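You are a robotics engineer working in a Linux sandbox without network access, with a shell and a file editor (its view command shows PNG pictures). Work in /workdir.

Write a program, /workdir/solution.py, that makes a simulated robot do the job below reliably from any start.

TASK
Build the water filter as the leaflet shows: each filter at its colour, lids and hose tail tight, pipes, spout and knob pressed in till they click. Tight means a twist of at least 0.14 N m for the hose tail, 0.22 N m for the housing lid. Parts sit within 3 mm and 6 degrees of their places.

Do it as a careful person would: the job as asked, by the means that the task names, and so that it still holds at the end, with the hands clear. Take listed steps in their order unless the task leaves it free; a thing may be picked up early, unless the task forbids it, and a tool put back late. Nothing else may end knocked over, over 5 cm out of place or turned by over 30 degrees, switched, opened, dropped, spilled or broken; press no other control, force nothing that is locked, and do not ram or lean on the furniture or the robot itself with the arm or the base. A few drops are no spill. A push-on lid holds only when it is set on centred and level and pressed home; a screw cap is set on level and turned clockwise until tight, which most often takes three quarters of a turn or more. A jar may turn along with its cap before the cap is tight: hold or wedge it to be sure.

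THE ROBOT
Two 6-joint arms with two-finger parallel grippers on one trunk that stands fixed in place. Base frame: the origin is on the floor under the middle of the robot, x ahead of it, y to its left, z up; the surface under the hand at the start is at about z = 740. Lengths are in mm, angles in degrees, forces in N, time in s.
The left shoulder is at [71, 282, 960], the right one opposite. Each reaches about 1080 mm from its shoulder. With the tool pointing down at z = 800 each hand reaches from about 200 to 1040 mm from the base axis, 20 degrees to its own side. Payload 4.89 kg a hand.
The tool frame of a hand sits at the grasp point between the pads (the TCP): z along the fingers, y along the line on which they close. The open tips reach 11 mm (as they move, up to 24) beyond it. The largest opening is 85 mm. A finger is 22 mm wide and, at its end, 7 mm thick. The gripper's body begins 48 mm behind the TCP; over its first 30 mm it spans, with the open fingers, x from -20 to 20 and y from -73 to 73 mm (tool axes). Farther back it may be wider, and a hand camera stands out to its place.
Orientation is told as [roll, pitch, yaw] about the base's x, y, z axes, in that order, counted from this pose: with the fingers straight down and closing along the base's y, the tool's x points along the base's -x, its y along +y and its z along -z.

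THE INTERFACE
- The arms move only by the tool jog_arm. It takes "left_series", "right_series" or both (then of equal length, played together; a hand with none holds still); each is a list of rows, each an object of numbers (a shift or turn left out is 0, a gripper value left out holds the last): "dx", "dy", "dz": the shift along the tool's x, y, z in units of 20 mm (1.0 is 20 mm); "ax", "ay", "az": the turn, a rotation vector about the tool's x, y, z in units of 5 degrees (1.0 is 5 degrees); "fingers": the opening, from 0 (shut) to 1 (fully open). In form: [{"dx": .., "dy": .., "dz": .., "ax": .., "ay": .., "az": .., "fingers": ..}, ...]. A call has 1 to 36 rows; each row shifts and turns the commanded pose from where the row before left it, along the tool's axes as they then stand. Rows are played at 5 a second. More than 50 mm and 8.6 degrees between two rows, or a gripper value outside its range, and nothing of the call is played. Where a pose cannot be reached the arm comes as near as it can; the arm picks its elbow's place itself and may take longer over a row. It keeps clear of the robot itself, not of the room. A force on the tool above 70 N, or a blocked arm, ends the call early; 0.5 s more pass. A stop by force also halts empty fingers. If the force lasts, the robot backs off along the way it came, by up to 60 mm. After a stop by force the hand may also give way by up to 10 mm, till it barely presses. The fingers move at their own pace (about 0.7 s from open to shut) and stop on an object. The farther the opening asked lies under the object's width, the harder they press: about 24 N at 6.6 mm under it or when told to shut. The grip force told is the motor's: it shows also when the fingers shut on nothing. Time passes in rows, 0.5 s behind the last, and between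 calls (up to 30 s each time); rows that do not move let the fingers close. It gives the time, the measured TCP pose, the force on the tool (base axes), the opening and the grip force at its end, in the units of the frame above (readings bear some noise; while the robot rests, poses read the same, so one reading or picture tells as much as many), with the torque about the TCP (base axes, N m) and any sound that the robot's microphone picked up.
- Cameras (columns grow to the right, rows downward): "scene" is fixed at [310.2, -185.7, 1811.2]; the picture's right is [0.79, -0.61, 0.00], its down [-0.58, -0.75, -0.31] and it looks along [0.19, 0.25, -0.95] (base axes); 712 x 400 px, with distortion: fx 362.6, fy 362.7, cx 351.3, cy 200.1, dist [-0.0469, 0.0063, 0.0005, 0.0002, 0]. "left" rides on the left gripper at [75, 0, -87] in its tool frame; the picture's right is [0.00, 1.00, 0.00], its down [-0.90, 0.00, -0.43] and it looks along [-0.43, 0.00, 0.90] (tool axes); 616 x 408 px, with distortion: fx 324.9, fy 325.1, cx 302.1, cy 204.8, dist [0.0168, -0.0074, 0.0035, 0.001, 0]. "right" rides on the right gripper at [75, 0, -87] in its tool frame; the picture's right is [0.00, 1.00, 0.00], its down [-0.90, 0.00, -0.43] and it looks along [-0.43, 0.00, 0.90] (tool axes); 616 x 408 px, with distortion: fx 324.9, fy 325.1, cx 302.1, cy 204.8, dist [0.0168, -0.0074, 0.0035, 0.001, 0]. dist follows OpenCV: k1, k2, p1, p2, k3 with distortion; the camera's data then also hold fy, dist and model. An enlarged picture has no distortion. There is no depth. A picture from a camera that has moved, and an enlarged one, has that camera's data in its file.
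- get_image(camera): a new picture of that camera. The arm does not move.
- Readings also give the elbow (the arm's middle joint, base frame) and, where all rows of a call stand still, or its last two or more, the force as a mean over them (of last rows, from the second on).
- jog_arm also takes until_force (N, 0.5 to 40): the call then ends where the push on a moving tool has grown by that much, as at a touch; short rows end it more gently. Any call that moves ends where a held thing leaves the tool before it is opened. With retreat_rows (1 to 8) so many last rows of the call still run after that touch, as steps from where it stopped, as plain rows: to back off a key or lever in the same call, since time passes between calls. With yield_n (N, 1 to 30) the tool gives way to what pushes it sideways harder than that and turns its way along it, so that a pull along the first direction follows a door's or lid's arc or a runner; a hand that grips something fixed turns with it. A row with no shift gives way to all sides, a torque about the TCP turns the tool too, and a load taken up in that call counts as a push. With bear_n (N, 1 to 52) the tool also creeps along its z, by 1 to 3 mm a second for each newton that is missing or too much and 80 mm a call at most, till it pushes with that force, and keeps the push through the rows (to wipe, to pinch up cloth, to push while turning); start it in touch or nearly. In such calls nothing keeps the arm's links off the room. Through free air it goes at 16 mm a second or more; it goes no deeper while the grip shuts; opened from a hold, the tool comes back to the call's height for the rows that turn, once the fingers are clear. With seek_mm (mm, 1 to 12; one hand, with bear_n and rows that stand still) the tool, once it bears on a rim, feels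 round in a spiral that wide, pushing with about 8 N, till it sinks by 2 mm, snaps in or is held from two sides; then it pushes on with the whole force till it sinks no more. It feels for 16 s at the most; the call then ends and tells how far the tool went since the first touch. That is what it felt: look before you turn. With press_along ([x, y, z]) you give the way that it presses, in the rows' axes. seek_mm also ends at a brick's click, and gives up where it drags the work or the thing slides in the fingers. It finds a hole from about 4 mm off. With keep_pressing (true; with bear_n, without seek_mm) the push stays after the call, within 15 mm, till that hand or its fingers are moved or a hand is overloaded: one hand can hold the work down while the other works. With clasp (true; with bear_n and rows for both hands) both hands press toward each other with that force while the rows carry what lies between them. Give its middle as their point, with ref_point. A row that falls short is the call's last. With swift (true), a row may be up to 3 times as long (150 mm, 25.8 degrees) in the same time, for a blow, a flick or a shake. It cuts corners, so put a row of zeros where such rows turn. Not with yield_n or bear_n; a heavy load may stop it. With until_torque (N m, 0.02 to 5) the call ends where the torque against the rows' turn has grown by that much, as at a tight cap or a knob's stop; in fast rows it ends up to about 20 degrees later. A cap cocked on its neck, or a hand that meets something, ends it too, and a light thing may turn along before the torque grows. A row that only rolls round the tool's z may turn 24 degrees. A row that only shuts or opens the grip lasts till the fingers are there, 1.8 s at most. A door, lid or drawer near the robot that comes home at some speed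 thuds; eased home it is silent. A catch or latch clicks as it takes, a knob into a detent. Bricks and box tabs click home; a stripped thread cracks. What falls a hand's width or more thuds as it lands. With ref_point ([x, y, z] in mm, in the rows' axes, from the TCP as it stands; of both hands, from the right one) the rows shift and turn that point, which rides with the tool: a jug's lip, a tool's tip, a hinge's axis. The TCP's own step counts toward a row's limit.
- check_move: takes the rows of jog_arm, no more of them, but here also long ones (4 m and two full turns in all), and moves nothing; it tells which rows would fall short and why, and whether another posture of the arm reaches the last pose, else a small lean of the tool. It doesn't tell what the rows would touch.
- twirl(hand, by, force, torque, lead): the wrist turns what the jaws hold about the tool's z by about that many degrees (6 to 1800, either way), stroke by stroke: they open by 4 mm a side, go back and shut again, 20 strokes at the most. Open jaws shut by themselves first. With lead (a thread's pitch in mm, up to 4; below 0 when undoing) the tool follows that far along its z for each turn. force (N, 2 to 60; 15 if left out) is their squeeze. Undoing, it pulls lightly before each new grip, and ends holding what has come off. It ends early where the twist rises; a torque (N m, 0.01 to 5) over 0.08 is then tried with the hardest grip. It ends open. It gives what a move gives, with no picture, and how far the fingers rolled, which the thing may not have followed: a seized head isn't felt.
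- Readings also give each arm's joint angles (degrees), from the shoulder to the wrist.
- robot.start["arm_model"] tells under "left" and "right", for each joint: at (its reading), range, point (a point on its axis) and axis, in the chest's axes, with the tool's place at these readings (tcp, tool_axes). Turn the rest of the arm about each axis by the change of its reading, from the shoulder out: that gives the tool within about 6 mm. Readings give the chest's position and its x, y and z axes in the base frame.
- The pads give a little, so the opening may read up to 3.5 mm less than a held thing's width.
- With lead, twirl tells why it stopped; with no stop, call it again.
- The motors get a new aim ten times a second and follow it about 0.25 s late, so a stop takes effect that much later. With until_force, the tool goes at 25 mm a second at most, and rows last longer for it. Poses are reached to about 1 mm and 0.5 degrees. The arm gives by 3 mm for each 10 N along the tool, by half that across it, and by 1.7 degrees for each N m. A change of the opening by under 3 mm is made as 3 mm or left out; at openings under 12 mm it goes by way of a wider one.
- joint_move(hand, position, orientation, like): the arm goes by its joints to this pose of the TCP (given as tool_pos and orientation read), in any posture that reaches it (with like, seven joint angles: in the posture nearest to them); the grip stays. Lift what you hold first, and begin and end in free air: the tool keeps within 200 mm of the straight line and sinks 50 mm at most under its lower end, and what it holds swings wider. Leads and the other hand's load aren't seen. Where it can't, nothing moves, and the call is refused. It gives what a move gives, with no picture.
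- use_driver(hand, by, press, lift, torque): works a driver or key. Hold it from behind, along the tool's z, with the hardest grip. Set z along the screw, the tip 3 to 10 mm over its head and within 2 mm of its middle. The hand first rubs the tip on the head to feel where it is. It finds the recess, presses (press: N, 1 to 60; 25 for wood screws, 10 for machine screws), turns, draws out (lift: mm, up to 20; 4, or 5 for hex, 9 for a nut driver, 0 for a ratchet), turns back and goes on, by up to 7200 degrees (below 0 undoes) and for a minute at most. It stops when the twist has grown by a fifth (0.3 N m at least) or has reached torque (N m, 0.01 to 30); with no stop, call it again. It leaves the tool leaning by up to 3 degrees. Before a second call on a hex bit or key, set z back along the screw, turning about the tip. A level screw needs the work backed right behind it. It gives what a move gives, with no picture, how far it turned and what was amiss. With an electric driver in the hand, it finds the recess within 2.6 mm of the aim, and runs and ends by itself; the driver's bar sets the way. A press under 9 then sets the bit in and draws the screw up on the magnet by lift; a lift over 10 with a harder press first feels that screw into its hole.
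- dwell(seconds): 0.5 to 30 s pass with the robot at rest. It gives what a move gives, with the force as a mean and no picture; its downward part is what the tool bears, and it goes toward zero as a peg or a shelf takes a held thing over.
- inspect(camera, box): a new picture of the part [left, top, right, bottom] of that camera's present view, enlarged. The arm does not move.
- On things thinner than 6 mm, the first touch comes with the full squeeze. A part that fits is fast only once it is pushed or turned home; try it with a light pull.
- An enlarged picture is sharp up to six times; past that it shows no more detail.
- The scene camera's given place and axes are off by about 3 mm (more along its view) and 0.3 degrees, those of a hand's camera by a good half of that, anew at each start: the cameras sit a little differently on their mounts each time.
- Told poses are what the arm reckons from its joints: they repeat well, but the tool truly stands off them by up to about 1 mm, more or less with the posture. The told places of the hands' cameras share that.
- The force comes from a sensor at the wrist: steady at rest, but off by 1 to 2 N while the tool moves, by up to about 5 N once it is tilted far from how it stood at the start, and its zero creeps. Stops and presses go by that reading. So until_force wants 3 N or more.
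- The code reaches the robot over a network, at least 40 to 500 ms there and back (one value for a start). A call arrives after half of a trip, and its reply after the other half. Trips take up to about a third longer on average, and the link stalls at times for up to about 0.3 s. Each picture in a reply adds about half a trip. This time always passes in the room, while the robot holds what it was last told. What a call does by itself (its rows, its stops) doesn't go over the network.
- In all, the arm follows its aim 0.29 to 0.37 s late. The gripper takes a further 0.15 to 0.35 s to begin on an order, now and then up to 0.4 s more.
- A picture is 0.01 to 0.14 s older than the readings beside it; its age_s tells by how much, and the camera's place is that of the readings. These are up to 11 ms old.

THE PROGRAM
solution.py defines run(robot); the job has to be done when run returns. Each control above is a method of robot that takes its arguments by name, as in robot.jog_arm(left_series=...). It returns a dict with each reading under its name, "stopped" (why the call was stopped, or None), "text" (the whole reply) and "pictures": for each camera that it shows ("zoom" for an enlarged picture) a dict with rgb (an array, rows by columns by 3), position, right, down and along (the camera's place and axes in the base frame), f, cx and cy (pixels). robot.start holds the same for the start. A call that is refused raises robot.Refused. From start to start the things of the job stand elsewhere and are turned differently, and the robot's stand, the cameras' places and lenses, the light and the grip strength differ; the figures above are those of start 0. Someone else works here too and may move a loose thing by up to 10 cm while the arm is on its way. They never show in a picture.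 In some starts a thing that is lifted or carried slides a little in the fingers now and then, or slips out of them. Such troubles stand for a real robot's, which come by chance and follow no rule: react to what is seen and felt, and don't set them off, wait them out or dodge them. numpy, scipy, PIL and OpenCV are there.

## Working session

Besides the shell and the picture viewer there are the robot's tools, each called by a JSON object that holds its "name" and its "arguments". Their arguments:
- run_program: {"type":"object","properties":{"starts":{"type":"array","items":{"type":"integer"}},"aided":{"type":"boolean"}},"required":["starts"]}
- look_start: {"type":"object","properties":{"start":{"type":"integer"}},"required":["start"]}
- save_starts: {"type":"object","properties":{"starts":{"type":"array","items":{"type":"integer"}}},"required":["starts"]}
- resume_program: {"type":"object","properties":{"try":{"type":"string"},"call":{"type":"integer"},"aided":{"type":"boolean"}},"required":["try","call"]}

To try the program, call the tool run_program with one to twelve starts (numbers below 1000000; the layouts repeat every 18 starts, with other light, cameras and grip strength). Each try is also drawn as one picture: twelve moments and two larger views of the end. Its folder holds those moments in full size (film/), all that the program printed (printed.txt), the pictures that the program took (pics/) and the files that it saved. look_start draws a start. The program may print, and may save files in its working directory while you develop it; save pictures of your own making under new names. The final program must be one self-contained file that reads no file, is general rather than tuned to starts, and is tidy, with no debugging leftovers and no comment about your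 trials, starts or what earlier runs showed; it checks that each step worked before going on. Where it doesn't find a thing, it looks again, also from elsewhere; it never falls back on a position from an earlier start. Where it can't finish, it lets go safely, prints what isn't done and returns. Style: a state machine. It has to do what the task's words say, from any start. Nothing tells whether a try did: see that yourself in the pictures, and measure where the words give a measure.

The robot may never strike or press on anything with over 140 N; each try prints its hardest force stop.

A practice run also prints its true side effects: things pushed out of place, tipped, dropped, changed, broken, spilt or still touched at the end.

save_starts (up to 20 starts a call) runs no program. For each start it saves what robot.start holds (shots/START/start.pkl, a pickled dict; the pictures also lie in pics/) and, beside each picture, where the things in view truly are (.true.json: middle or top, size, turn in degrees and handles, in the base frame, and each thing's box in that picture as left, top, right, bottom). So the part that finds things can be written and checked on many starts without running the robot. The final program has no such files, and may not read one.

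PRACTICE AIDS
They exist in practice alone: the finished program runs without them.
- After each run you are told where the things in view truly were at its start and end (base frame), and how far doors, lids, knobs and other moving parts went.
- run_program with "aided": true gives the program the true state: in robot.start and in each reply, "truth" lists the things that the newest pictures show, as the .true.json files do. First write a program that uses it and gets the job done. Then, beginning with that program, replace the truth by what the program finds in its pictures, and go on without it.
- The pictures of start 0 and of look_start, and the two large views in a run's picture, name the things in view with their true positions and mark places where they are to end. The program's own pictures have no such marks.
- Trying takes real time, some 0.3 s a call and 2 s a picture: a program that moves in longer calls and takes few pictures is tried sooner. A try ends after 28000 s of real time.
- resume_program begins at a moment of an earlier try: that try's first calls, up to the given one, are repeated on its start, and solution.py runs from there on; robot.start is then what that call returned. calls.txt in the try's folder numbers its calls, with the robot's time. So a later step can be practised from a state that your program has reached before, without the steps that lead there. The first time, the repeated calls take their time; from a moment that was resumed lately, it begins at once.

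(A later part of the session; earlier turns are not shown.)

```bash
cd /workdir; ls; wc -l src/*.py; ls dev; ls runs | tail -5; cat dev/mk.sh dev/mki.sh dev/inject.py
```

```text
dev
pics
runs
shots
solution.py
src
src_015
src_020
src_022
start0
  116 src/a_geom.py
   48 src/b_arm.py
   92 src/c_view.py
  221 src/d_fit.py
   56 src/e_base.py
  136 src/f_kinds.py
  314 src/g_spot.py
   89 src/h_room.py
  153 src/i_hand.py
  305 src/j_plan.py
  395 src/k_job.py
 1925 total
all0.png
all1.png
base.py
c1.py
cal0.json
dbg.py
drop.py
ds.py
dv.py
e1.py
e2.py
e3.py
ed.py
fallen.py
g1.py
g2.py
g3.py
g4.py
inject.py
k.py
l.py
lay.py
lib.py
m1.py
m2.py
m3.py
m4.py
m5.py
m6.py
m7.py
m8.py
mk.sh
mki.sh
mont.py
p1.py
p10.py
p11.py
p12.py
p13.py
p14.py
p2.py
p3.py
p4.py
p5.py
p6.py
p7.py
p8.py
p9.py
p9b.py
p9c.py
rand0.txt
s1.py
s2.py
s3.py
s4.py
s5.py
s6.py
sum.py
t1.py
t10.py
t11.py
t2.py
t3.py
t4.py
t5.py
t6.py
t7.py
t8.py
t9.py
v.png
v1.png
x_hand.py
x_ops.py
021_start275
021_start279
022_start279
023_start279
024_start279
#!/bin/bash
# usage: mk.sh [python snippet] [resume pkl]
cd /workdir; cat src/*.py dev/dbg.py > solution.py; echo "$1" >> solution.py
if [ -n "$2" ]; then echo "RESUME='$(base64 -w0 $2)'" >> solution.py; fi
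python3 -c "import ast;ast.parse(open('solution.py').read())"
#!/bin/bash
# usage: mki.sh "SEED=..;DROPS={..};OTHER=.." [resume pkl]
cd /workdir; dev/mk.sh "$(cat dev/inject.py)
$1" $2
import random
_carry = Job.carry
def carry(self):
    hand, move = self.hand, self.move
    rng = random.Random(SEED * 100000 + self.robot.n * 1000 + int(self.bench.base.p[0] * 37) % 1000)
    if move.undoing or self.attempts > 2 or rng.random() > DROPS.get(move.part.kind.name, OTHER):
        return _carry(self)
    real = hand.follow
    def part_way(poses, **o):
        k = rng.randint(0, len(poses))
        if k: real(poses[:k])
    hand.follow = part_way
    try: self.travel(hand, self.bring(move.lookout))
    except Trouble: pass
    del hand.follow
    log('    DROP', move.part.kind.name, 'at', r1(self.bench.base.inv()(hand.pose.p)))
    hand.open(min(85, hand.opening + 8))
    raise Trouble(f'(injected) the {move.part.kind.name} slipped out of the fingers')
Job.carry = carry
_find = find_parts
def find_parts(*a):
    import time; t = time.process_time(); r = _find(*a); log(f'    find_parts {time.process_time() - t:.1f}s'); return r
_fallen = spot_fallen
def spot_fallen(views, base, kind, *a):
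    pose, rated = _fallen(views, base, kind, *a); log(f'    fallen {kind.name} {rated:.2f}', r1(base.inv()(pose(kind.middle))), f'tilt {pose.tilt:.0f}', versus(JOB, Part(kind, pose))); return pose, rated
```

```bash
cd /workdir; cat src/a_geom.py src/b_arm.py
```

```text
import copy
import functools
import itertools
import math

import cv2
import numpy as np
from scipy import ndimage
from scipy.spatial.transform import Rotation

# ---------------------------------------------------------------- frames

EX, EY, EZ = np.eye(3)
DOWN = np.diag([-1.0, 1.0, -1.0])


def vec(*values):
    return np.array(values, float)


def unit(v):
    return v / np.linalg.norm(v)


def wrap(angle, period=360.0):
    return (angle + period / 2) % period - period / 2


def heading(v):
    return math.degrees(math.atan2(v[1], v[0]))


def bearing(angle):
    return vec(math.cos(math.radians(angle)), math.sin(math.radians(angle)), 0)


def rot(axis, angle=1.0):
    """Rotation matrix of the rotation vector axis * angle, in degrees."""
    return cv2.Rodrigues(np.radians(np.asarray(axis, float) * angle))[0]


def rotvec(R):
    return Rotation.from_matrix(R).as_rotvec(degrees=True)


def swing(a, b):
    """Rotation vector of the shortest turn from direction a to direction b."""
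    normal = np.cross(a, b)
    size = np.linalg.norm(normal)
    if size < 1e-9:
        return np.zeros(3) if a @ b > 0 else 180 * unit(np.cross(a, vec(0.6, 0.7, 0.3)))
    return normal / size * math.degrees(math.atan2(size, a @ b))


class Pose:
    """A rigid frame: origin p and axes R."""

    def __init__(self, p=(0, 0, 0), R=np.eye(3)):
        self.p, self.R = np.array(p, float), np.array(R, float)

    def __call__(self, points):
        return np.asarray(points, float) @ self.R.T + self.p

    def __mul__(self, other):
        return Pose(self(other.p), self.R @ other.R)

    def inv(self):
        return Pose(-self.R.T @ self.p, self.R.T)

    def moved(self, shift):
        return Pose(self.p + shift, self.R)

    def raised(self, dz):
        return self.moved(EZ * dz)

    def at_height(self, z):
        return self.raised(z - self.p[2])

    def backed(self, distance):
        return self.moved(-self.z * distance)

    def turned(self, angle):
        """Turned about the vertical through its origin."""
        return Pose(self.p, rot(EZ, angle) @ self.R)

    @property
    def z(self):
        return self.R[:, 2]

    @property
    def yaw(self):
        return heading(self.R[:, 0])

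    @property
    def tilt(self):
        return math.degrees(math.acos(np.clip(self.R[2, 2], -1, 1)))


def upright(p, yaw=0.0):
    return Pose(p, rot(EZ, yaw))


def about(point, R):
    """The turn R about a point."""
    return Pose(point - R @ point, R)


def tool_pose(p, yaw=0.0, pitch=0.0):
    return Pose(p, rot(EZ, yaw) @ rot(EY, pitch) @ DOWN)


def lean_and_yaw(R):
    """Splits a tool orientation into its lean from straight down and its yaw."""
    lean = swing(-EZ, R[:, 2])
    return lean, heading((rot(lean).T @ R @ DOWN)[:, 0])


# ---------------------------------------------------------------- arms

class Trouble(Exception):
    """A step did not work out."""


class Kinematics:
    """Closed-form model of one arm in its elbow-up posture."""

    def __init__(self, model, chest):
        point, axis = np.array(model['point']) + chest, np.array(model['axis'])
        across = axis[1]
        flat = lambda v: np.linalg.norm(v - across * (v @ across))
        self.origin = point[0]
        self.upper = flat(point[3] - point[1])
        self.fore = flat(point[4] - point[3])
        self.link = (point[6] - point[5]) @ unit(np.cross(across, EZ))
        self.offset = (point[5] - point[0]) @ across
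        tcp = np.array(model['tcp']) + chest
        self.length = abs((tcp - point[5]) @ axis[6])

    def solve(self, pose):
        """Wrist turn and joint centres for a tool pose; None where it is out of reach."""
        wrist = pose.p - self.length * pose.z
        d = wrist - self.origin
        radius = math.hypot(d[0], d[1])
        if radius < abs(self.offset) + 60:
            return None
        out = bearing(heading(d) - math.degrees(math.asin(self.offset / radius)))
        side = np.cross(EZ, out)
        link = np.cross(pose.z, side)
        if np.linalg.norm(link) < 0.35:
            return None
        link = unit(link)
        knee = wrist - self.link * link
        r, h = (knee - self.origin) @ out, knee[2] - self.origin[2]
        span = math.hypot(r, h)
        bend = (span ** 2 - self.upper ** 2 - self.fore ** 2) / (2 * self.upper * self.fore)
        if not math.cos(math.radians(155)) < bend < math.cos(math.radians(14)):
            return None
        rise = math.atan2(h, r) + math.acos((span ** 2 + self.upper ** 2 - self.fore ** 2) / (2 * span * self.upper))
        elbow = self.origin + self.upper * (math.cos(rise) * out + math.sin(rise) * EZ)
        ahead = -pose.R[:, 0]
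        turn = math.degrees(math.atan2(np.cross(ahead, link) @ pose.z, ahead @ link))
        inboard = side * self.offset
        return turn, np.array([self.origin + inboard, elbow + inboard, elbow, knee - inboard, knee, wrist])
```

```bash
cd /workdir; cat src/c_view.py src/d_fit.py src/e_base.py
```

```text
# ---------------------------------------------------------------- pictures

MOUNT = Pose((75, 0, -86.6), rot(EY, -25.5) @ rot(EZ, 90))

# A cue is a mix of the logarithms of red, green and blue that is higher on a thing than around it.
CUES = {'blue': (-1, 0, 1), 'red': (1, -1, 0), 'yellow': (0, 1, -1), 'green': (-1, 1, 0),
        'dark': (-0.4, -0.4, -0.2), 'shade': (0, -0.2, -0.8), 'white': (-0.2, 0.2, 1)}


def sample(image, pixels):
    flat = np.asarray(pixels, np.float32).reshape(-1, 2)
    count = len(flat)
    grid = np.resize(flat, (count // 512 + 1, 512, 2))
    values = cv2.remap(image, grid, None, cv2.INTER_LINEAR, borderMode=cv2.BORDER_REPLICATE)
    return values.reshape((-1,) + image.shape[2:])[:count].reshape(np.shape(pixels)[:-1] + image.shape[2:])


def box_points(x, y, z):
    return np.array(list(itertools.product(x, y, z)), float)


def tip_reach(opening):
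    """How far the finger tips stand beyond the tool point."""
    return math.sqrt(57.0 ** 2 - (opening / 2 - 5) ** 2) - 32.5


def finger_blocks(opening):
    half, tip = opening / 2, tip_reach(opening)
    for side in (-1, 1):
        yield box_points((-11, 11), side * vec(half, half + 8), (tip, tip - 40))
        yield np.r_[box_points((-8, 8), side * vec(half, half + 14), (tip - 5,)),
                    box_points((-14, 14), side * vec(half - 3, half + 30), (tip - 42,))]
        yield np.r_[box_points((-20, 20), side * vec(half - 2, half + 30), (tip - 38,)),
                    box_points((-20, 20), side * vec(10, half + 36), (-55,))]


class View:
    """A picture of a hand's camera, with the place that it was taken from."""

    def __init__(self, picture, tool, mount=MOUNT, opening=85.0, white=np.zeros(3)):
        self.rgb = picture['rgb'].astype(np.float32)
        self.log = (np.log(self.rgb + 8) - white).astype(np.float32)
        self.size = self.rgb.shape[1::-1]
        self.tool, self.camera = tool, tool * mount
        self.f = vec(picture['f'], picture.get('fy', picture['f']))
        self.c = vec(picture['cx'], picture['cy'])
        self.dist = np.array(picture.get('dist', np.zeros(5)), float)
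        self.hidden = self.fill([tool(block) for block in finger_blocks(opening)])

    def project(self, points):
        q = (np.asarray(points, float) - self.camera.p) @ self.camera.R
        depth = np.maximum(q[..., 2], 1.0)
        x, y = np.clip(q[..., 0] / depth, -2, 2), np.clip(q[..., 1] / depth, -2, 2)
        k1, k2, p1, p2, k3 = self.dist
        r2 = x * x + y * y
        gain = 1 + r2 * (k1 + r2 * (k2 + r2 * k3))
        return np.stack([x * gain + 2 * p1 * x * y + p2 * (r2 + 2 * x * x),
                         y * gain + 2 * p2 * x * y + p1 * (r2 + 2 * y * y)], -1) * self.f + self.c

    def on_plane(self, pixels, z):
        matrix = np.array([[self.f[0], 0, self.c[0]], [0, self.f[1], self.c[1]], [0, 0, 1]])
        q = cv2.undistortPoints(np.array(pixels, float).reshape(-1, 1, 2), matrix, self.dist)[:, 0]
        rays = np.c_[q, np.ones(len(q))] @ self.camera.R.T
        return self.camera.p + rays * ((z - self.camera.p[2]) / np.minimum(rays[:, 2:], -1e-3))

    def scale(self, point):
        """Pixels to the millimetre at a point."""
        return self.f[0] / max((point - self.camera.p) @ self.camera.z, 1.0)

    def inside(self, pixels, margin=2):
        return np.all((pixels >= margin) & (pixels < np.array(self.size) - 1 - margin), -1)

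    def shows(self, pixels):
        return self.inside(pixels) & (sample(self.hidden, pixels) == 0)

    def without(self, bodies, spared=0):
        """The same view with these convex bodies blanked out, but for the pixels of a mask."""
        view = copy.copy(self)
        view.hidden = self.hidden | (self.fill(bodies) > spared)
        return view

    def fill(self, bodies):
        """Mask of the pixels that these convex bodies cover."""
        mask = np.zeros(self.size[::-1], np.uint8)
        for body in bodies:
            if ((body - self.camera.p) @ self.camera.z).max() < 10:
                continue
            corners = np.round(np.clip(self.project(body), -4000, 4000) * 4).astype(np.int32)
            cv2.fillConvexPoly(mask, cv2.convexHull(corners), 1, shift=2)
        return mask


# ---------------------------------------------------------------- fitting outlines

def circle(radius, z=0.0, count=48, centre=(0, 0)):
    a = np.linspace(0, 2 * np.pi, count, endpoint=False)
    return np.c_[centre[0] + radius * np.cos(a), centre[1] + radius * np.sin(a), np.full(count, float(z))]


def drum(*rings, centre=(0, 0)):
    """A convex body of revolution from (radius, height) pairs."""
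    return np.vstack([circle(radius, z, centre=centre) for radius, z in rings])


def slab(x, y, z, corner):
    """A box with rounded upright edges."""
    return np.vstack([circle(corner, h, 16, (a, b)) for h in z
                      for a in (x[0] + corner, x[1] - corner) for b in (y[0] + corner, y[1] - corner)])


def trace(corners, step, closed=True):
    """Evenly spaced points along a polygon, and its directions there."""
    if closed:
        corners = np.vstack([corners, corners[:1]])
    sides = np.diff(corners, axis=0)
    lengths = np.linalg.norm(sides, axis=1) + 1e-9
    ends = np.cumsum(lengths)
    at = np.arange(step / 2, ends[-1], step)
    index = np.searchsorted(ends, at)
    directions = sides[index] / lengths[index, None]
    return corners[index + 1] - directions * (ends[index] - at)[:, None], directions


class Solid:
    """The outline of a union of convex bodies."""

    def __init__(self, cue, *bodies, step=1.5):
        self.cue, self.bodies, self.step = cue, bodies, step

    def edges(self, eye):
        ahead = unit(self.bodies[0].mean(0) - eye)
        axes = rot(swing(EZ, ahead))
        flat = lambda p: ((p - eye) @ axes)[:, :2] / ((p - eye) @ ahead)[:, None] * 300
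        rims = [b[cv2.convexHull(flat(b).astype(np.float32), returnPoints=False)[:, 0]] for b in self.bodies]
        found = []
        for rim in rims:
            points, along = trace(rim, self.step)
            q, keep = flat(points), np.ones(len(points), bool)
            for other in rims:
                if other is not rim:
                    a = flat(other)
                    side = np.roll(a, -1, 0) - a
                    depth = side[:, 0] * (q[:, None, 1] - a[:, 1]) - side[:, 1] * (q[:, None, 0] - a[:, 0])
                    keep &= (depth / (np.linalg.norm(side, axis=1) + 1e-9)).min(1) < -0.3
            found.append(np.stack([points, along, points - rim.mean(0)])[:, keep])
        return np.concatenate(found, 1)


class Tube:
    """Both outlines of a bent rod."""

    def __init__(self, cue, line, radius, closed=False):
        self.cue, self.line, self.radius = cue, line, radius
        self.points, self.along = trace(line, 1.5, closed)
        ball = radius * 1.2 * np.r_[np.eye(3), -np.eye(3)]
        self.bodies = [np.r_[a + ball, b + ball] for a, b in zip(line, np.roll(line, -1, 0) if closed else line[1:])]

    def edges(self, eye):
        sight = self.points - eye
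        out = np.cross(self.along, sight / np.linalg.norm(sight, axis=1, keepdims=True))
        size = np.linalg.norm(out, axis=1, keepdims=True)
        out *= self.radius / np.maximum(size, 1e-6)
        return np.concatenate([np.stack([self.points + s * out, self.along, s * out])[:, size[:, 0] > 0.2]
                               for s in (-1, 1)], 1)


class Mark:
    """The border of a flat patch, seen only from the side that it faces."""

    def __init__(self, cue, corners, faces=1, step=1.0):
        self.cue, self.faces, self.bodies = cue, faces, []
        points, along = trace(corners, step)
        self.data = np.stack([points, along, points - corners.mean(0)])

    def edges(self, eye):
        return self.data[:, (eye[2] - self.data[0, :, 2]) * self.faces > 0]


class End(Mark):
    """The lower rim of an upright rod, as far as it is turned to the eye."""

    def edges(self, eye):
        return self.data[:, ((eye - self.data[0]) * self.data[2]).sum(1) > 0]


class Crest:
    """The outer skyline of a bend in a rod, for an eye in the plane of the bend."""

    def __init__(self, cue, line, radius):
        self.cue, self.radius = cue, radius
        self.points = trace(line, 0.5, False)[0]

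    def edges(self, eye):
        sight = self.points - eye
        top = np.argmax(sight[:, 2] / np.linalg.norm(sight, axis=1))
        up = unit(np.cross(sight[top], EY))
        a = np.linspace(-0.75, 0.75, 16)[:, None]
        out = self.radius * (np.cos(a) * up + np.sin(a) * EY)
        return np.stack([self.points[top] + out, np.cos(a) * EY - np.sin(a) * up, out])


def find_edges(view, pose, features, reach, masked=True):
    """Looks across a model's outline for the nearest strong edges, up to `reach` mm away.

    Gives the outline's points in the model's frame, the edges' pixels, their normals and their contrast."""
    eye = pose.inv()(view.camera.p)
    scale = view.scale(pose.p)
    span = max(reach * scale, 1.5)
    pitch = max(0.5, span / 20)
    steps = np.arange(-round(span / pitch) - 3, round(span / pitch) + 4) * pitch
    blur = max(0.8, span / 8, view.f[0] / 1200) / pitch
    found = [(np.zeros((0, 3)), np.zeros((0, 2)), np.zeros((0, 2)), np.zeros(0))]
    for feature in features:
        points, along, out = feature.edges(eye)
        if not len(points):
            continue
        pixels = view.project(pose(points))
        tangent = view.project(pose(points + 0.2 * along)) - pixels
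        tangent /= np.linalg.norm(tangent, axis=1, keepdims=True) + 1e-9
        normal = tangent[:, ::-1] * (1, -1)
        normal *= np.sign(((view.project(pose(points + 0.05 * out)) - pixels) * normal).sum(1))[:, None]
        seen = view.shows(pixels) if masked else view.inside(pixels)
        if not seen.any():
            continue
        points, pixels, tangent, normal = points[seen], pixels[seen], tangent[seen], normal[seen]
        lines = pixels[:, None] + normal[:, None] * steps[:, None]
        width = max(1.0, 0.35 * scale)
        profile = sum(sample(view.rgb, lines + k * width * tangent[:, None]) for k in (-1, 0, 1)) / 3 + 8
        fall = ndimage.gaussian_filter1d(profile, blur, axis=1, order=1, mode='nearest') * blur * -2.5
        level = ndimage.gaussian_filter1d(profile, blur, axis=1, mode='nearest')
        cue = np.broadcast_to(CUES[feature.cue], fall.shape) if feature.cue else \
            0.6 * fall / (np.linalg.norm(fall, axis=2, keepdims=True) + 1e-6)
        slope = (fall * cue / level).sum(2)
        peak = np.zeros_like(slope)
        peak[:, 1:-1] = (slope[:, 1:-1] >= slope[:, :-2]) & (slope[:, 1:-1] > slope[:, 2:])
        merit = peak * np.sqrt(np.maximum(slope, 0)) * np.exp(-0.5 * (steps / span) ** 2)
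        row, best = np.arange(len(merit)), merit.argmax(1)
        # Only in linear light is the steepest point of a blurred edge the edge itself.
        light = ndimage.gaussian_filter1d(profile ** 2.2, blur, axis=1, order=1, mode='nearest')
        plain = -(light * (cue / level ** 2.2)[row, best][:, None]).sum(2)
        near = np.abs(steps - steps[best, None]) <= 1.5 * blur * pitch
        top = np.where(near, plain, -9)[:, 1:-1].argmax(1) + 1
        a, b, c = (plain[row, top + k] for k in (-1, 0, 1))
        shift = steps[top] + pitch * np.clip((a - c) / (2 * (a - 2 * b + c) - 1e-9), -1, 1)
        found.append((points, pixels + normal * shift[:, None], normal, (slope * (merit > 0))[row, best]))
    return [np.concatenate(column) for column in zip(*found)]


def solve(errors, x, sigma, weights, tolerance):
    """Robust least squares for x, whose entries are expected within sigma of zero."""
    free = np.flatnonzero(sigma)
    x = x.copy()
    r = errors(x)
    slopes = np.column_stack([(errors(x + 0.01 * np.eye(len(x))[k]) - r) / 0.01 for k in free])
    prior = 1 / sigma[free] ** 2
    step = np.zeros(len(free))
    for width in tolerance * vec(3, 2, 1.4, 1, 1, 1):
        w = weights / (1 + ((r + slopes @ step) / width) ** 2) ** 2 / min(tolerance, 0.5) ** 2 / 4
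        step = -np.linalg.solve((slopes.T * w) @ slopes + np.diag(prior), (slopes.T * w) @ r + prior * x[free])
    x[free] += step
    return x


def trust(contrast):
    return np.clip(contrast / 0.12, 0, 1) ** 2


def fit(views, features, start, sigma, reaches, frame=None, masked=True, swell=0.3):
    """Moves a model onto its outline in the views.

    sigma tells how far it may shift (mm) and turn (degrees) in `frame`. Gives the pose and the
    share of the outline that was found. The whole outline may also look a little swollen or shrunk."""
    frame = frame or Pose(start.p)
    inner = frame.inv() * start
    place = lambda x: frame * Pose(x[:3], rot(x[3:6])) * inner
    x, sigma = np.zeros(7), vec(*sigma, swell)
    for reach in reaches:
        matches = [find_edges(view, place(x), features, reach, masked) for view in views]
        contrast = np.concatenate([m[3] for m in matches])
        if len(contrast) < 12:
            return start, 0.0

        def errors(x):
            pose = place(x)
            return np.concatenate([((v.project(pose(p)) - pixels) * normal).sum(1) / v.scale(start.p)
                                   for v, (p, pixels, normal, _) in zip(views, matches)]) + x[6]

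        grain = 1 / max(v.scale(start.p) for v in views)
        weights = trust(contrast) * min(1, 70 * len(views) / len(contrast))
        x = solve(errors, x, sigma, weights, max(reach / 3, grain / 2))
    return place(x), float(np.mean((np.abs(errors(x)) < 0.4 + 0.6 * grain) * np.clip(contrast / 0.06, 0, 1)))


class Pads:
    """The outline of the open pads, as the hand's own camera sees it."""

    cue = 'dark'

    def edges(self, eye):
        lines = [((-10.5, 42.6, 7), (-10.5, 42.6, -24), -EY), ((-8, 42.6, 11.3), (8, 42.6, 11.3), -EY),
                 ((11, 44, 8.45), (11, 48.5, 8.45), EZ)]
        return np.concatenate([np.stack([np.linspace(a, b, 14), np.tile(unit(vec(*b) - a), (14, 1)),
                                         np.tile(out, (14, 1))]) * (1, side, 1)
                               for a, b, out in lines for side in (-1, 1)], 1)


def find_mount(pictures):
    """The camera's true place on the gripper, from where it sees the open pads."""
    views = [View(picture, Pose()) for picture in pictures]
    pads, share = fit(views, [Pads()], Pose(), (2, 2, 2, 0.2, 0.2, 0.2), (6, 4, 3, 2, 1, 0.7), masked=False, swell=0)
    return pads.inv() * MOUNT, share



# ---------------------------------------------------------------- the base and its surroundings
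# The base's frame lies on its top face, in the middle pocket, with x away from the labels.

BOARD, TABLE, POCKET = -24.0, -34.0, -14.0
STATIONS = (85.0, 0.0, -85.0)
STUD, SHAFT, CUP_WELL, SPOUT_HOLE = (42.0, 142.0), (-32.0, 142.0), (-24.0, -150.0), (47.0, -150.0)
PIPE_HOLE = 47.0
RACK_HOLES = [(54.5, -241.0 - 46 * k, -21.0) for k in range(4)]
BOARD_AREA = (-222, 113), (-410, 388)


def rectangle(x, y, z=0.0):
    return box_points(x, y, (z,))[[0, 1, 3, 2]]


def label(y, inset=0.0):
    return rectangle((-46 + inset, -33 - inset), (y - 26 + inset, y + 26 - inset))


BASE_OUTLINE = [Solid('white', np.vstack([slab((-64.8 + k, 64.8 - k), (-187.5 + k, 167.5 - k), z, 10 - k) for k, z in
                                          ((2.3, (0, BOARD)), (0.7, (-0.7,)), (0, (-2.3, BOARD + 2.3)))]), step=3),
                Mark('dark', circle(7.3, centre=SPOUT_HOLE))]
BASE_OUTLINE += [Mark('shade', label(y), step=1.5) for y in STATIONS]
BASE_OUTLINE += [Mark('dark', circle(5.85, centre=(PIPE_HOLE, y))) for y in STATIONS]


def spot_base(view, height):
    """Searches a view for the white slab with its three labels. Gives its pose and how well it fits."""
    pitch, half = 4.0, 52
    cells = np.mgrid[-half:half + 1, -half:half + 1].transpose(1, 2, 0) * pitch
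    ground = np.dstack([*(np.mgrid[-100:180, -180:180] * pitch), np.zeros((280, 360))]) + (*view.camera.p[:2], height)
    pixels = view.project(ground)
    seen, blue = view.shows(pixels), sample(view.log[..., 2], pixels)
    image = np.where(seen, blue, np.median(blue[seen])).astype(np.float32)
    guesses = []
    for yaw in range(-180, 180, 4):
        x, y = (cells @ rot(EZ, yaw)[:2, :2]).transpose(2, 0, 1)
        face = (abs(x) < 65) & (abs(y + 10) < 177)
        marks = (abs(x + 39.5) < 7) & (abs(wrap(y, 85)) < 26) & (abs(y) < 120)
        border = (abs(x) < 85) & (abs(y + 10) < 197) & ~face
        template = (face & ~marks) / (face & ~marks).sum() - 0.5 * marks / marks.sum() - 0.5 * border / border.sum()
        _, score, _, (column, row) = cv2.minMaxLoc(cv2.filter2D(image, -1, template.astype(np.float32)))
        guesses.append((score, yaw, ground[row, column]))
    guesses.sort(key=lambda guess: -guess[0])
    fits = [fit([view], BASE_OUTLINE, upright(p, yaw), (10, 10, 8, 0, 0, 4), (14, 8, 5, 3, 2, 1.5))
            for _, yaw, p in guesses[:3]]
    return max(fits, key=lambda found: found[1])


def base_white(view, base):
    """The colour that the camera gives to the base's white top."""
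    spots = base([(x, y, 0) for x in (-25, 32, 57) for y in range(-115, 125, 8)])
    return np.log(np.median(sample(view.rgb, view.project(spots)), 0) + 8)
```

```bash
cd /workdir; cat src/f_kinds.py src/h_room.py src/i_hand.py
```

```text
# ---------------------------------------------------------------- the parts
# A part's frame lies at the bottom of its axis as it is to stand in the filter, with z up.
# A way to hold a part is a spin of the tool about that axis and a lean of the tool away from it.

LEANS = (0, *(sign * lean for lean in (10, 20, 30, 45, 55, 70, 90, 110, 135, 160) for sign in (1, -1)))


class Kind:
    """What is known beforehand about a sort of part."""

    symmetry = 15                               # it looks the same after a turn by this angle
    entry = 14.0                                # how far above its seat it first meets the rest
    proud = 3.5                                 # how far above its seat it may stop before it is made fast
    drop = 0.0                                  # how far above its seat it is let go
    lift = 30.0                                 # how far it is lifted before it is carried off
    spins = range(0, 360, 15)                   # spins of the tool with which it can be held
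    leans = (0, 10, -10, 20, -20, 30, -30)      # leans of the tool with which it can be seated
    lying = None                                # height and tilt of its frame when it lies on its side
    waist = None                                # least lean, height and width of a better hold from the side
    flips = False                               # it can rest upside down
    torque, lead = None, None                   # twist with which it is screwed on, and its thread's pitch
    clicks = False                              # it is pressed in
    vantage = None                              # where, from its seat, the lower end of a tube shows against the board
    contrast = 0.45                             # the least share of its outline that shows where it is seated

    def __init__(self, name, colour, outline, rods, hold, width, bite, **traits):
        """rods: the cylinders (end, end, radius) that bound it. The jaws take it at the point `hold`,
        where it is `width` wide, and their tips reach `bite` beyond."""
        self.name, self.colour, self.outline, self.silhouette = name, colour, outline, outline[0]
        self.rods, self.hold, self.width, self.bite = rods, vec(*hold), width, bite
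        self.in_hand = outline
        self.__dict__.update(traits)
        self.seating = list(itertools.product(self.spins, self.leans))
        self.bodies = [body for feature in outline for body in feature.bodies]
        self.skin = np.vstack([Pose(point, rot(swing(EZ, unit(b - a))))(circle(radius, 0, 8 if radius > 6 else 3))
                               for a, b, radius in rods
                               for point in np.linspace(a, b, int(np.linalg.norm(b - a) / 20) + 2)])
        corners = np.vstack(self.bodies)
        self.middle = (corners.min(0) + corners.max(0)) / 2
        self.height, self.radius = corners[:, 2].max(), np.ptp(corners[:, 0]) / 2
        self.size = math.hypot(self.height, 2 * self.radius)

    def handling(self):
        """All the ways to hold it."""
        return itertools.product(self.spins, LEANS)

    def grasp(self, spin, lean):
        """The tool's pose in the part's frame, and the part's width between the jaws."""
        hold, width, bite = self.hold, self.width, self.bite
        if self.waist and abs(lean) >= self.waist[0]:
            hold, width, bite = EZ * self.waist[1], self.waist[2], min(9, self.waist[2] / 2)
        elif abs(lean) > 40:
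            bite = min(bite, hold[2] / 3.5, 12)
        return Pose(R=rot(EZ, spin)) * tool_pose(hold, 0, lean).backed(tip_reach(width) - bite), width

    def rests(self):
        """The ways in which it can lie on a level face, with its middle over the origin."""
        poses = [upright((0, 0, 0), yaw) for yaw in range(0, 90 if self.symmetry == 90 else 1, 15)]
        if self.lying:
            poses += [upright(EZ * self.lying[0], yaw) * Pose(R=rot(EY, self.lying[1])) for yaw in range(0, 360, 15)]
        if self.flips:
            poses.append(Pose(EZ * self.height, rot(EY, 180)))
        return [pose.moved(pose(self.middle) * (-1, -1, 0)) for pose in poses]


class BentTube(Kind):
    """A tube bent into a J, with its hook towards -x. It is seated by its bend; a fallen one is taken at any site."""

    spins, symmetry, clicks, proud, lift = (0,), 360, True, 6.0, 52.0

    def __init__(self, name, span, top, drop, bends, radius, lean, vantage):
        a, (first, second) = np.linspace(0, np.pi / 2, 7), bends
        line = np.vstack([[(0, 0, 0)], np.c_[first * (np.cos(a) - 1), 0 * a, top + first * (np.sin(a) - 1)],
                          np.c_[second * (1 - np.sin(a)) - span, 0 * a, top + second * (np.cos(a) - 1)],
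                          [(-span, 0, top - drop)]])
        knots, bend = line[[0, 1, 4, 7, 8, 11, 14, 15]], np.mean(bends)
        ends = [End('white', circle(radius - 1.2), step=0.3), Crest('dark', line[1:8], radius)]
        super().__init__(name, 'rod', [Tube(None, line, radius)], [(a, b, radius) for a, b in zip(knots, knots[1:])],
                         (-0.5 * bend, 0, top - 0.4 * bend), 2 * radius, 9,
                         leans=(lean,), lying=(radius, 90), in_hand=ends, vantage=vec(*vantage))
        self.sites = [Pose(EZ * z) for z in range(20, top - first - 10, 25)]
        self.sites += [Pose(line[7:9].mean(0), rot(EY, 90)), Pose(line[-2:].mean(0))]

    def handling(self):
        itself, fingers = Room(Pose(), self.rods), gripper_spheres(round(self.width + 14))
        return [way for way in itertools.product(Kind.spins, (90, -90, 75, -75, 105, -105), self.sites)
                if itself.gaps(placed(self.grasp(*way)[0], fingers))[1] > 1]

    def grasp(self, spin, lean, site=None):
        if not site:
            return super().grasp(spin, lean)
        bite = self.width / 2 - 0.5 - 11 * abs(math.cos(math.radians(lean)))
        tool = tool_pose((0, 0, 0), spin, lean).backed(tip_reach(self.width) - bite)
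        return site * tool, self.width


def stack(*cylinders):
    return [(EZ * bottom, EZ * top, radius) for radius, bottom, top in cylinders]


def cartridge(name, colour, cue):
    outline = [Solid(cue, drum((20, 0), (20, 82), (20.3, 82), (20.3, 94.5), (19, 96))), Mark('dark', circle(5, 96))]
    return Kind(name, colour, outline, stack((20.3, 0, 96)), (0, 0, 88), 40.5, 8,
                lying=(20.3, 90), waist=(55, 55, 40), entry=86.0, drop=7.5)


FOOT = slab((-19.7, 19.7), (-19.7, 19.7), (0, 14), 4)
HOUSING = Kind('housing', 'clear',
               [Solid('blue', FOOT, drum((24.2, 14), (24.2, 85.5)), drum((28, 85.5), (28, 89)),
                      drum((23.7, 89), (23.7, 104)), step=2.5), Solid('blue', FOOT, step=0.8)],
               stack((26.3, 0, 14), (24.2, 14, 104), (28, 85.5, 89)), (0, 0, 87), 55.6, 16,
               lying=(23.5, 87), waist=(55, 55, 48.2), symmetry=90, contrast=0.15)
FILTERS = [cartridge('sediment filter', 'yellow', 'yellow'), cartridge('carbon filter', 'black', 'dark'),
           cartridge('mineral filter', 'green', 'green')]
LID = Kind('lid', 'blue',
           [Solid('blue', drum((28.8, 0), (28.8, 22), (26.3, 24.5)), drum((8.2, 24), (8.2, 35.5))),
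            Mark(None, circle(8.2, 35.5), step=0.7), Mark('dark', circle(24.5), faces=-1)],
           stack((28.8, 0, 24.5), (8.2, 24, 36)), (0, 0, 14), 57.4, 7,
           lying=(28.8, 90), flips=True, leans=(0,), entry=21.0, proud=11.0, torque=0.3, lead=3)
KNOB = Kind('knob', 'red',
            [Solid('red', drum((14.9, 0), (14.9, 16.5), (11.8, 19.5)), step=0.8), Mark('dark', circle(4.5), faces=-1)],
            stack((14.9, 0, 19.5)), (0, 0, 10), 29.5, 6,
            lying=(14.9, 90), flips=True, leans=(0, 10, -10), entry=12.0, proud=6.0, clicks=True)
TAIL = Kind('hose tail', 'yellow',
            [Solid('yellow', drum((12.8, 0), (12.8, 13.3)), drum((4.85, 13), (4.85, 30), (3.8, 35)), step=0.8)],
            stack((12.8, 0, 13.3), (4.85, 13, 35)), (0, 0, 9), 25.6, 6,
            lying=(12.8, 90), waist=(90, 26, 9.7), leans=(0,), entry=11.0, proud=7.0, torque=0.2, lead=2)
CUP = Kind('drip cup', 'grey', [Mark('blue', circle(26, 25.5)), Solid(None, drum((26, 0), (26, 25.5)), step=4)],
           stack((26, 0, 26)), (0, 0, 21), 51.7, 5, lying=(26, 90), leans=(0, 10, -10), contrast=0.12)
SEAL = Kind('seal', 'orange', [Tube('red', circle(26.5, 1.75, 32), 1.75, True)], stack((28.3, 0, 3.5)),
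            (0, -25.3, 1.75), 5.2, 1.75, leans=(0,), drop=25.5, contrast=0.35)
PIPE = BentTube('link pipe', 47, 159, 37, (16, 16), 4, -20, (0, -42, 72))
SPOUT = BentTube('spout', 70, 185, 43.5, (31, 23), 5.3, -32, (0, 0, 66))
TUBES = PIPE, SPOUT


# ---------------------------------------------------------------- keeping clear

FAR = 3000
FURNITURE = np.array([((-255, FAR), (-FAR, FAR), (-FAR, TABLE)), (*BOARD_AREA, (TABLE, BOARD)),
                      ((-FAR, FAR), (-FAR, -622), (-FAR, FAR)), ((-FAR, FAR), (640, FAR), (TABLE, 90)),
                      *(np.c_[body.min(0), body.max(0)] for body in (BASE_BODY, RACK_BODY))], float)
LEAFLET = np.array([((138, FAR), (-400, y), (TABLE, 316)) for y in (200, 340)], float)    # surely, and perhaps
FITTINGS = [(vec(*site, BOARD), vec(*site, RAIL_TOP - 1), 38) for site in RAIL_SITES]
FITTINGS += [(vec(*site, 0), vec(*site, 12), 6) for site in (STUD, SHAFT)]


def beads(a, b, radius, count):
    return np.c_[np.linspace(a, b, count), np.full(count, float(radius))]


def placed(pose, spheres):
    return np.c_[pose(spheres[:, :3]), spheres[:, 3]]


@functools.lru_cache(None)
def gripper_spheres(opening):
    """Spheres (x, y, z, radius) in the tool's frame that bound the gripper and its camera."""
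    half, tip = opening / 2, tip_reach(opening)
    finger = np.vstack([*(beads((x, half + 4, tip - 4), (x, half + 4, tip - 39), 4, 6) for x in (-7, 0, 7)),
                        *(beads((-11, y, tip), (11, y, tip), 0, 5) for y in (half, half + 7)),
                        [(0, half + 7, tip - 16, 6), (0, half + 10, tip - 27, 9), (0, half + 15, tip - 38, 11)],
                        *(beads((x, half + 22.5, tip - 51), (x, 58, -80), 9, 4) for x in (-6, 6)),
                        *(beads((x, half + 8, tip - 46), (x, 13, -77), 8, 4) for x in (-12, 12))])
    return np.vstack([finger, finger * (1, -1, 1, 1), beads((0, -18, -68), (0, 18, -68), 20, 3),
                      beads((-38, 0, -92), (52, 0, -95), 20, 5), beads((0, 0, -108), (0, 0, -215), 46, 5),
                      *(beads((x, -12, -99), (x, 12, -99), 19, 2) for x in (72, 86))])


def arm_spheres(joints, tool):
    shoulder, upper, elbow, fore, knee, wrist = joints
    return np.vstack([beads(shoulder, upper, 68, 7), beads(elbow, fore, 54, 9), beads(fore + 22 * unit(fore - knee), knee, 54, 5),
                      beads(knee + 22 * unit(knee - wrist), wrist, 54, 4), [(*(wrist - 22 * tool.z), 54)]])


def box_distance(points, boxes):
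    over = np.abs(points[:, None] - np.mean(boxes, 2)) - np.diff(boxes)[..., 0] / 2
    return np.linalg.norm(np.maximum(over, 0), axis=2) + np.minimum(over.max(2), 0)


class Part:
    """A part and where it is."""

    def __init__(self, kind, pose):
        self.kind, self.pose = kind, pose

    @property
    def middle(self):
        return self.pose(self.kind.middle)

    @property
    def bodies(self):
        return [self.pose(body) for body in self.kind.bodies]

    @property
    def spheres(self):
        return np.c_[self.pose(self.kind.skin), np.full(len(self.kind.skin), 5.0)]

    @property
    def rods(self):
        return [(self.pose(a), self.pose(b), radius) for a, b, radius in self.kind.rods]


class Room:
    """Everything that a hand has to keep clear of."""

    def __init__(self, base, rods):
        self.base, self.to_base = base, base.inv()
        rods = FITTINGS + [(self.to_base(a), self.to_base(b), radius) for a, b, radius in rods]
        a, b, self.radius = (np.array(column) for column in zip(*rods))
        self.centre, self.half = (a + b) / 2, np.linalg.norm(b - a, axis=1) / 2
        self.axis = (b - a) / self.half[:, None] / 2

    def gaps(self, spheres):
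        """The least distance of the spheres from anything, from the parts, and from where the leaflet may stand."""
        points, size = self.to_base(spheres[:, :3]), spheres[:, 3:]
        along = points @ self.axis.T - (self.centre * self.axis).sum(1)
        square = (points ** 2).sum(1)[:, None] - 2 * points @ self.centre.T + (self.centre ** 2).sum(1)
        out, past = np.sqrt(np.maximum(square - along ** 2, 0)) - self.radius, np.abs(along) - self.half
        rods = np.hypot(np.maximum(out, 0), np.maximum(past, 0)) + np.minimum(np.maximum(out, past), 0) - size
        surely, perhaps = (box_distance(points - np.outer(points[:, 2], EX) / 4, LEAFLET) - size).min(0)
        return (min(rods.min(), surely, (box_distance(points, FURNITURE) - size).min()),
                rods[:, len(FITTINGS):].min(initial=FAR), perhaps)


# ---------------------------------------------------------------- the hands

TURN_LIMIT = 168        # of the wrist
CEILING = 95            # height over the base above which nothing loose stands
STILL = [{}] * 3


def burden(opening, load):
    """Spheres round the gripper and its load, in the tool's frame."""
    return np.r_[gripper_spheres(round(opening)), load.spheres] if load else gripper_spheres(round(opening))


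class Hand:
    """One arm with its gripper and its camera."""

    def __init__(self, robot, side):
        self.robot, self.side = robot, side
        self.arm = Kinematics(robot.start['arm_model'][side], vec(*robot.start['chest position']))
        self.home = tool_pose((330, 450 if side == 'left' else -400, 1100))
        self.mount, self.white = MOUNT, np.zeros(3)
        self.load, self.width = None, 0.0       # the part held, with its pose in the tool's frame
        self.heard = ''
        self.read(robot.start)
        self.tare = self.force

    def read(self, reply):
        turn = Rotation.from_euler('xyz', reply[self.side + '_orientation'], degrees=True)
        self.pose = Pose(reply[self.side + '_tool_pos'], turn.as_matrix() @ DOWN)
        self.opening, self.force = reply[self.side + '_opening'], vec(*reply[self.side + '_wrist_force'])
        self.stopped = reply['stopped'] or ''
        self.heard += str(reply.get('heard', ''))

    @property
    def held(self):
        return Part(self.load.kind, self.pose * self.load.pose)

    @property
    def push(self):
        """The force on the tool since its last guarded move began."""
        return self.force - self.tare

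    def jog(self, rows, **options):
        self.read(self.robot.jog_arm(**{self.side + '_series': rows}, **options))
        if not self.load:
            return
        kind = self.load.kind
        if 'left the tool' in self.stopped or self.opening < 2.5:
            self.load = None
            raise Trouble(f'the {kind.name} slipped out of the fingers')
        if self.opening < self.width - 5:
            self.load, self.width = Part(kind, self.load.pose.raised(15)), self.opening
            raise Trouble(f'the {kind.name} slid in the fingers')

    def follow(self, poses, **options):
        rows = []
        for a, b in zip([self.pose] + poses, poses):
            change = a.inv() * b
            rows.append(dict(zip(('dx', 'dy', 'dz', 'ax', 'ay', 'az'), np.r_[change.p / 20, rotvec(change.R) / 5].tolist())))
        for first in range(0, len(rows), 36):
            self.jog(rows[first:first + 36], **options)
            if self.stopped:
                break

    def between(self, a, b, step):
        """Poses on the straight way from a to b, turning the way that the wrist can."""
        (lean, yaw), (last_lean, last_yaw) = lean_and_yaw(a.R), lean_and_yaw(b.R)
        turn, ends = wrap(last_yaw - yaw), [self.arm.solve(pose) for pose in (a, b)]
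        if all(ends):
            turn += 360 * round((ends[1][0] - ends[0][0] - turn) / 360)
        angle = math.hypot(turn, np.linalg.norm(last_lean - lean))
        count = max(1, math.ceil(max(np.linalg.norm(b.p - a.p) / step, angle / min(step, 7.5))))
        return [Pose(a.p + (b.p - a.p) * t, rot(lean + (last_lean - lean) * t) @ rot(EZ, yaw + turn * t) @ DOWN)
                for t in np.arange(1, count + 1) / count]

    def move(self, goal, step=20):
        self.follow(self.between(self.pose, goal, step))

    def feel(self, goal, force, step=2.5):
        """Moves straight on until the push has grown by `force`. Tells whether it did."""
        self.tare = self.force
        self.follow(self.between(self.pose, goal, step), until_force=force)
        return bool(self.stopped)

    def relax(self):
        """Gives way until the arm is no longer sprung against what it touches."""
        if np.linalg.norm(self.push) > 3:
            self.move(self.pose.moved(0.15 * (self.push + self.pose.z * (self.push @ self.pose.z))), 5)

    def open(self, opening):
        self.load = None
        if abs(opening - self.opening) > 1.5:
            self.jog([{'fingers': min(opening / 85, 1.0)}])

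    def shut(self):
        self.jog([{'fingers': 0.0}])

    def picture(self):
        return self.robot.get_image(camera=self.side)['pictures'][self.side]

    def view(self, picture=None, tool=None):
        return View(picture or self.picture(), tool or self.pose, self.mount, self.opening, self.white)

    def spheres(self, tool, opening, load=None):
        """Spheres round the arm, the gripper and its load at a pose; None where that is out of reach."""
        solution = self.arm.solve(tool)
        if not solution or abs(solution[0]) > TURN_LIMIT:
            return None
        return np.r_[placed(tool, burden(opening, load)), arm_spheres(solution[1], tool)]

    def rods(self, tool):
        """Cylinders round the gripper and the arm at a pose, with some room to spare."""
        solution = self.arm.solve(tool)
        spheres = placed(tool, gripper_spheres(30))
        spheres = np.r_[spheres, arm_spheres(solution[1], tool)] if solution else spheres
        return [(s[:3] - 1.2 * s[3] * EZ, s[:3] + 1.2 * s[3] * EZ, 1.3 * s[3]) for s in spheres if s[3] > 5]

    def route(self, room, start, goal, opening, load=None):
        """The corners of a clear way: straight up, across, and straight down. None if there is none."""
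        across = [start] + self.between(start, goal, 15)
        tips = burden(opening, load)[:, :3]
        level = room.base.p[2] - min((tips @ pose.R[2]).min() for pose in across)
        for height in level + np.arange(20 if load else CEILING, 290, 25):
            way = []
            for pose in across:
                tries = np.arange(max(height, pose.p[2]), min(start.p[2], goal.p[2]) - 60, -10)
                pose = next((pose.at_height(z) for z in tries if self.arm.solve(pose.at_height(z))), pose)
                spheres = self.spheres(pose, opening, load)
                if spheres is None:
                    return None
                anything, parts, _ = room.gaps(spheres)
                if anything < 0 or parts < 8:
                    break
                way.append(pose)
            else:
                return way
        return None

    def travel(self, room, goal):
        way = self.route(room, self.pose, goal, self.opening, self.load)
        if not way:
            raise Trouble(f'the {self.side} hand finds no clear way')
        step = 32 if self.load else 46
        poses = self.between(self.pose, way[0], step) + [way[0]] if way[0].p[2] > self.pose.p[2] + 1 else [self.pose]
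        for pose, following in zip(way[1:], way[2:] + [None]):
            if not following or len(self.between(poses[-1], following, step)) > 1:
                poses += self.between(poses[-1], pose, step)
        if way[-1].p[2] > goal.p[2] + 5:
            poses += [way[-1]] * 2
        self.follow(poses + self.between(way[-1], goal, step))
        if np.linalg.norm(self.pose.p - goal.p) > 6 or np.linalg.norm(rotvec(self.pose.R.T @ goal.R)) > 3:
            raise Trouble(f'the {self.side} hand did not arrive: {self.stopped or "it fell short"}')
```

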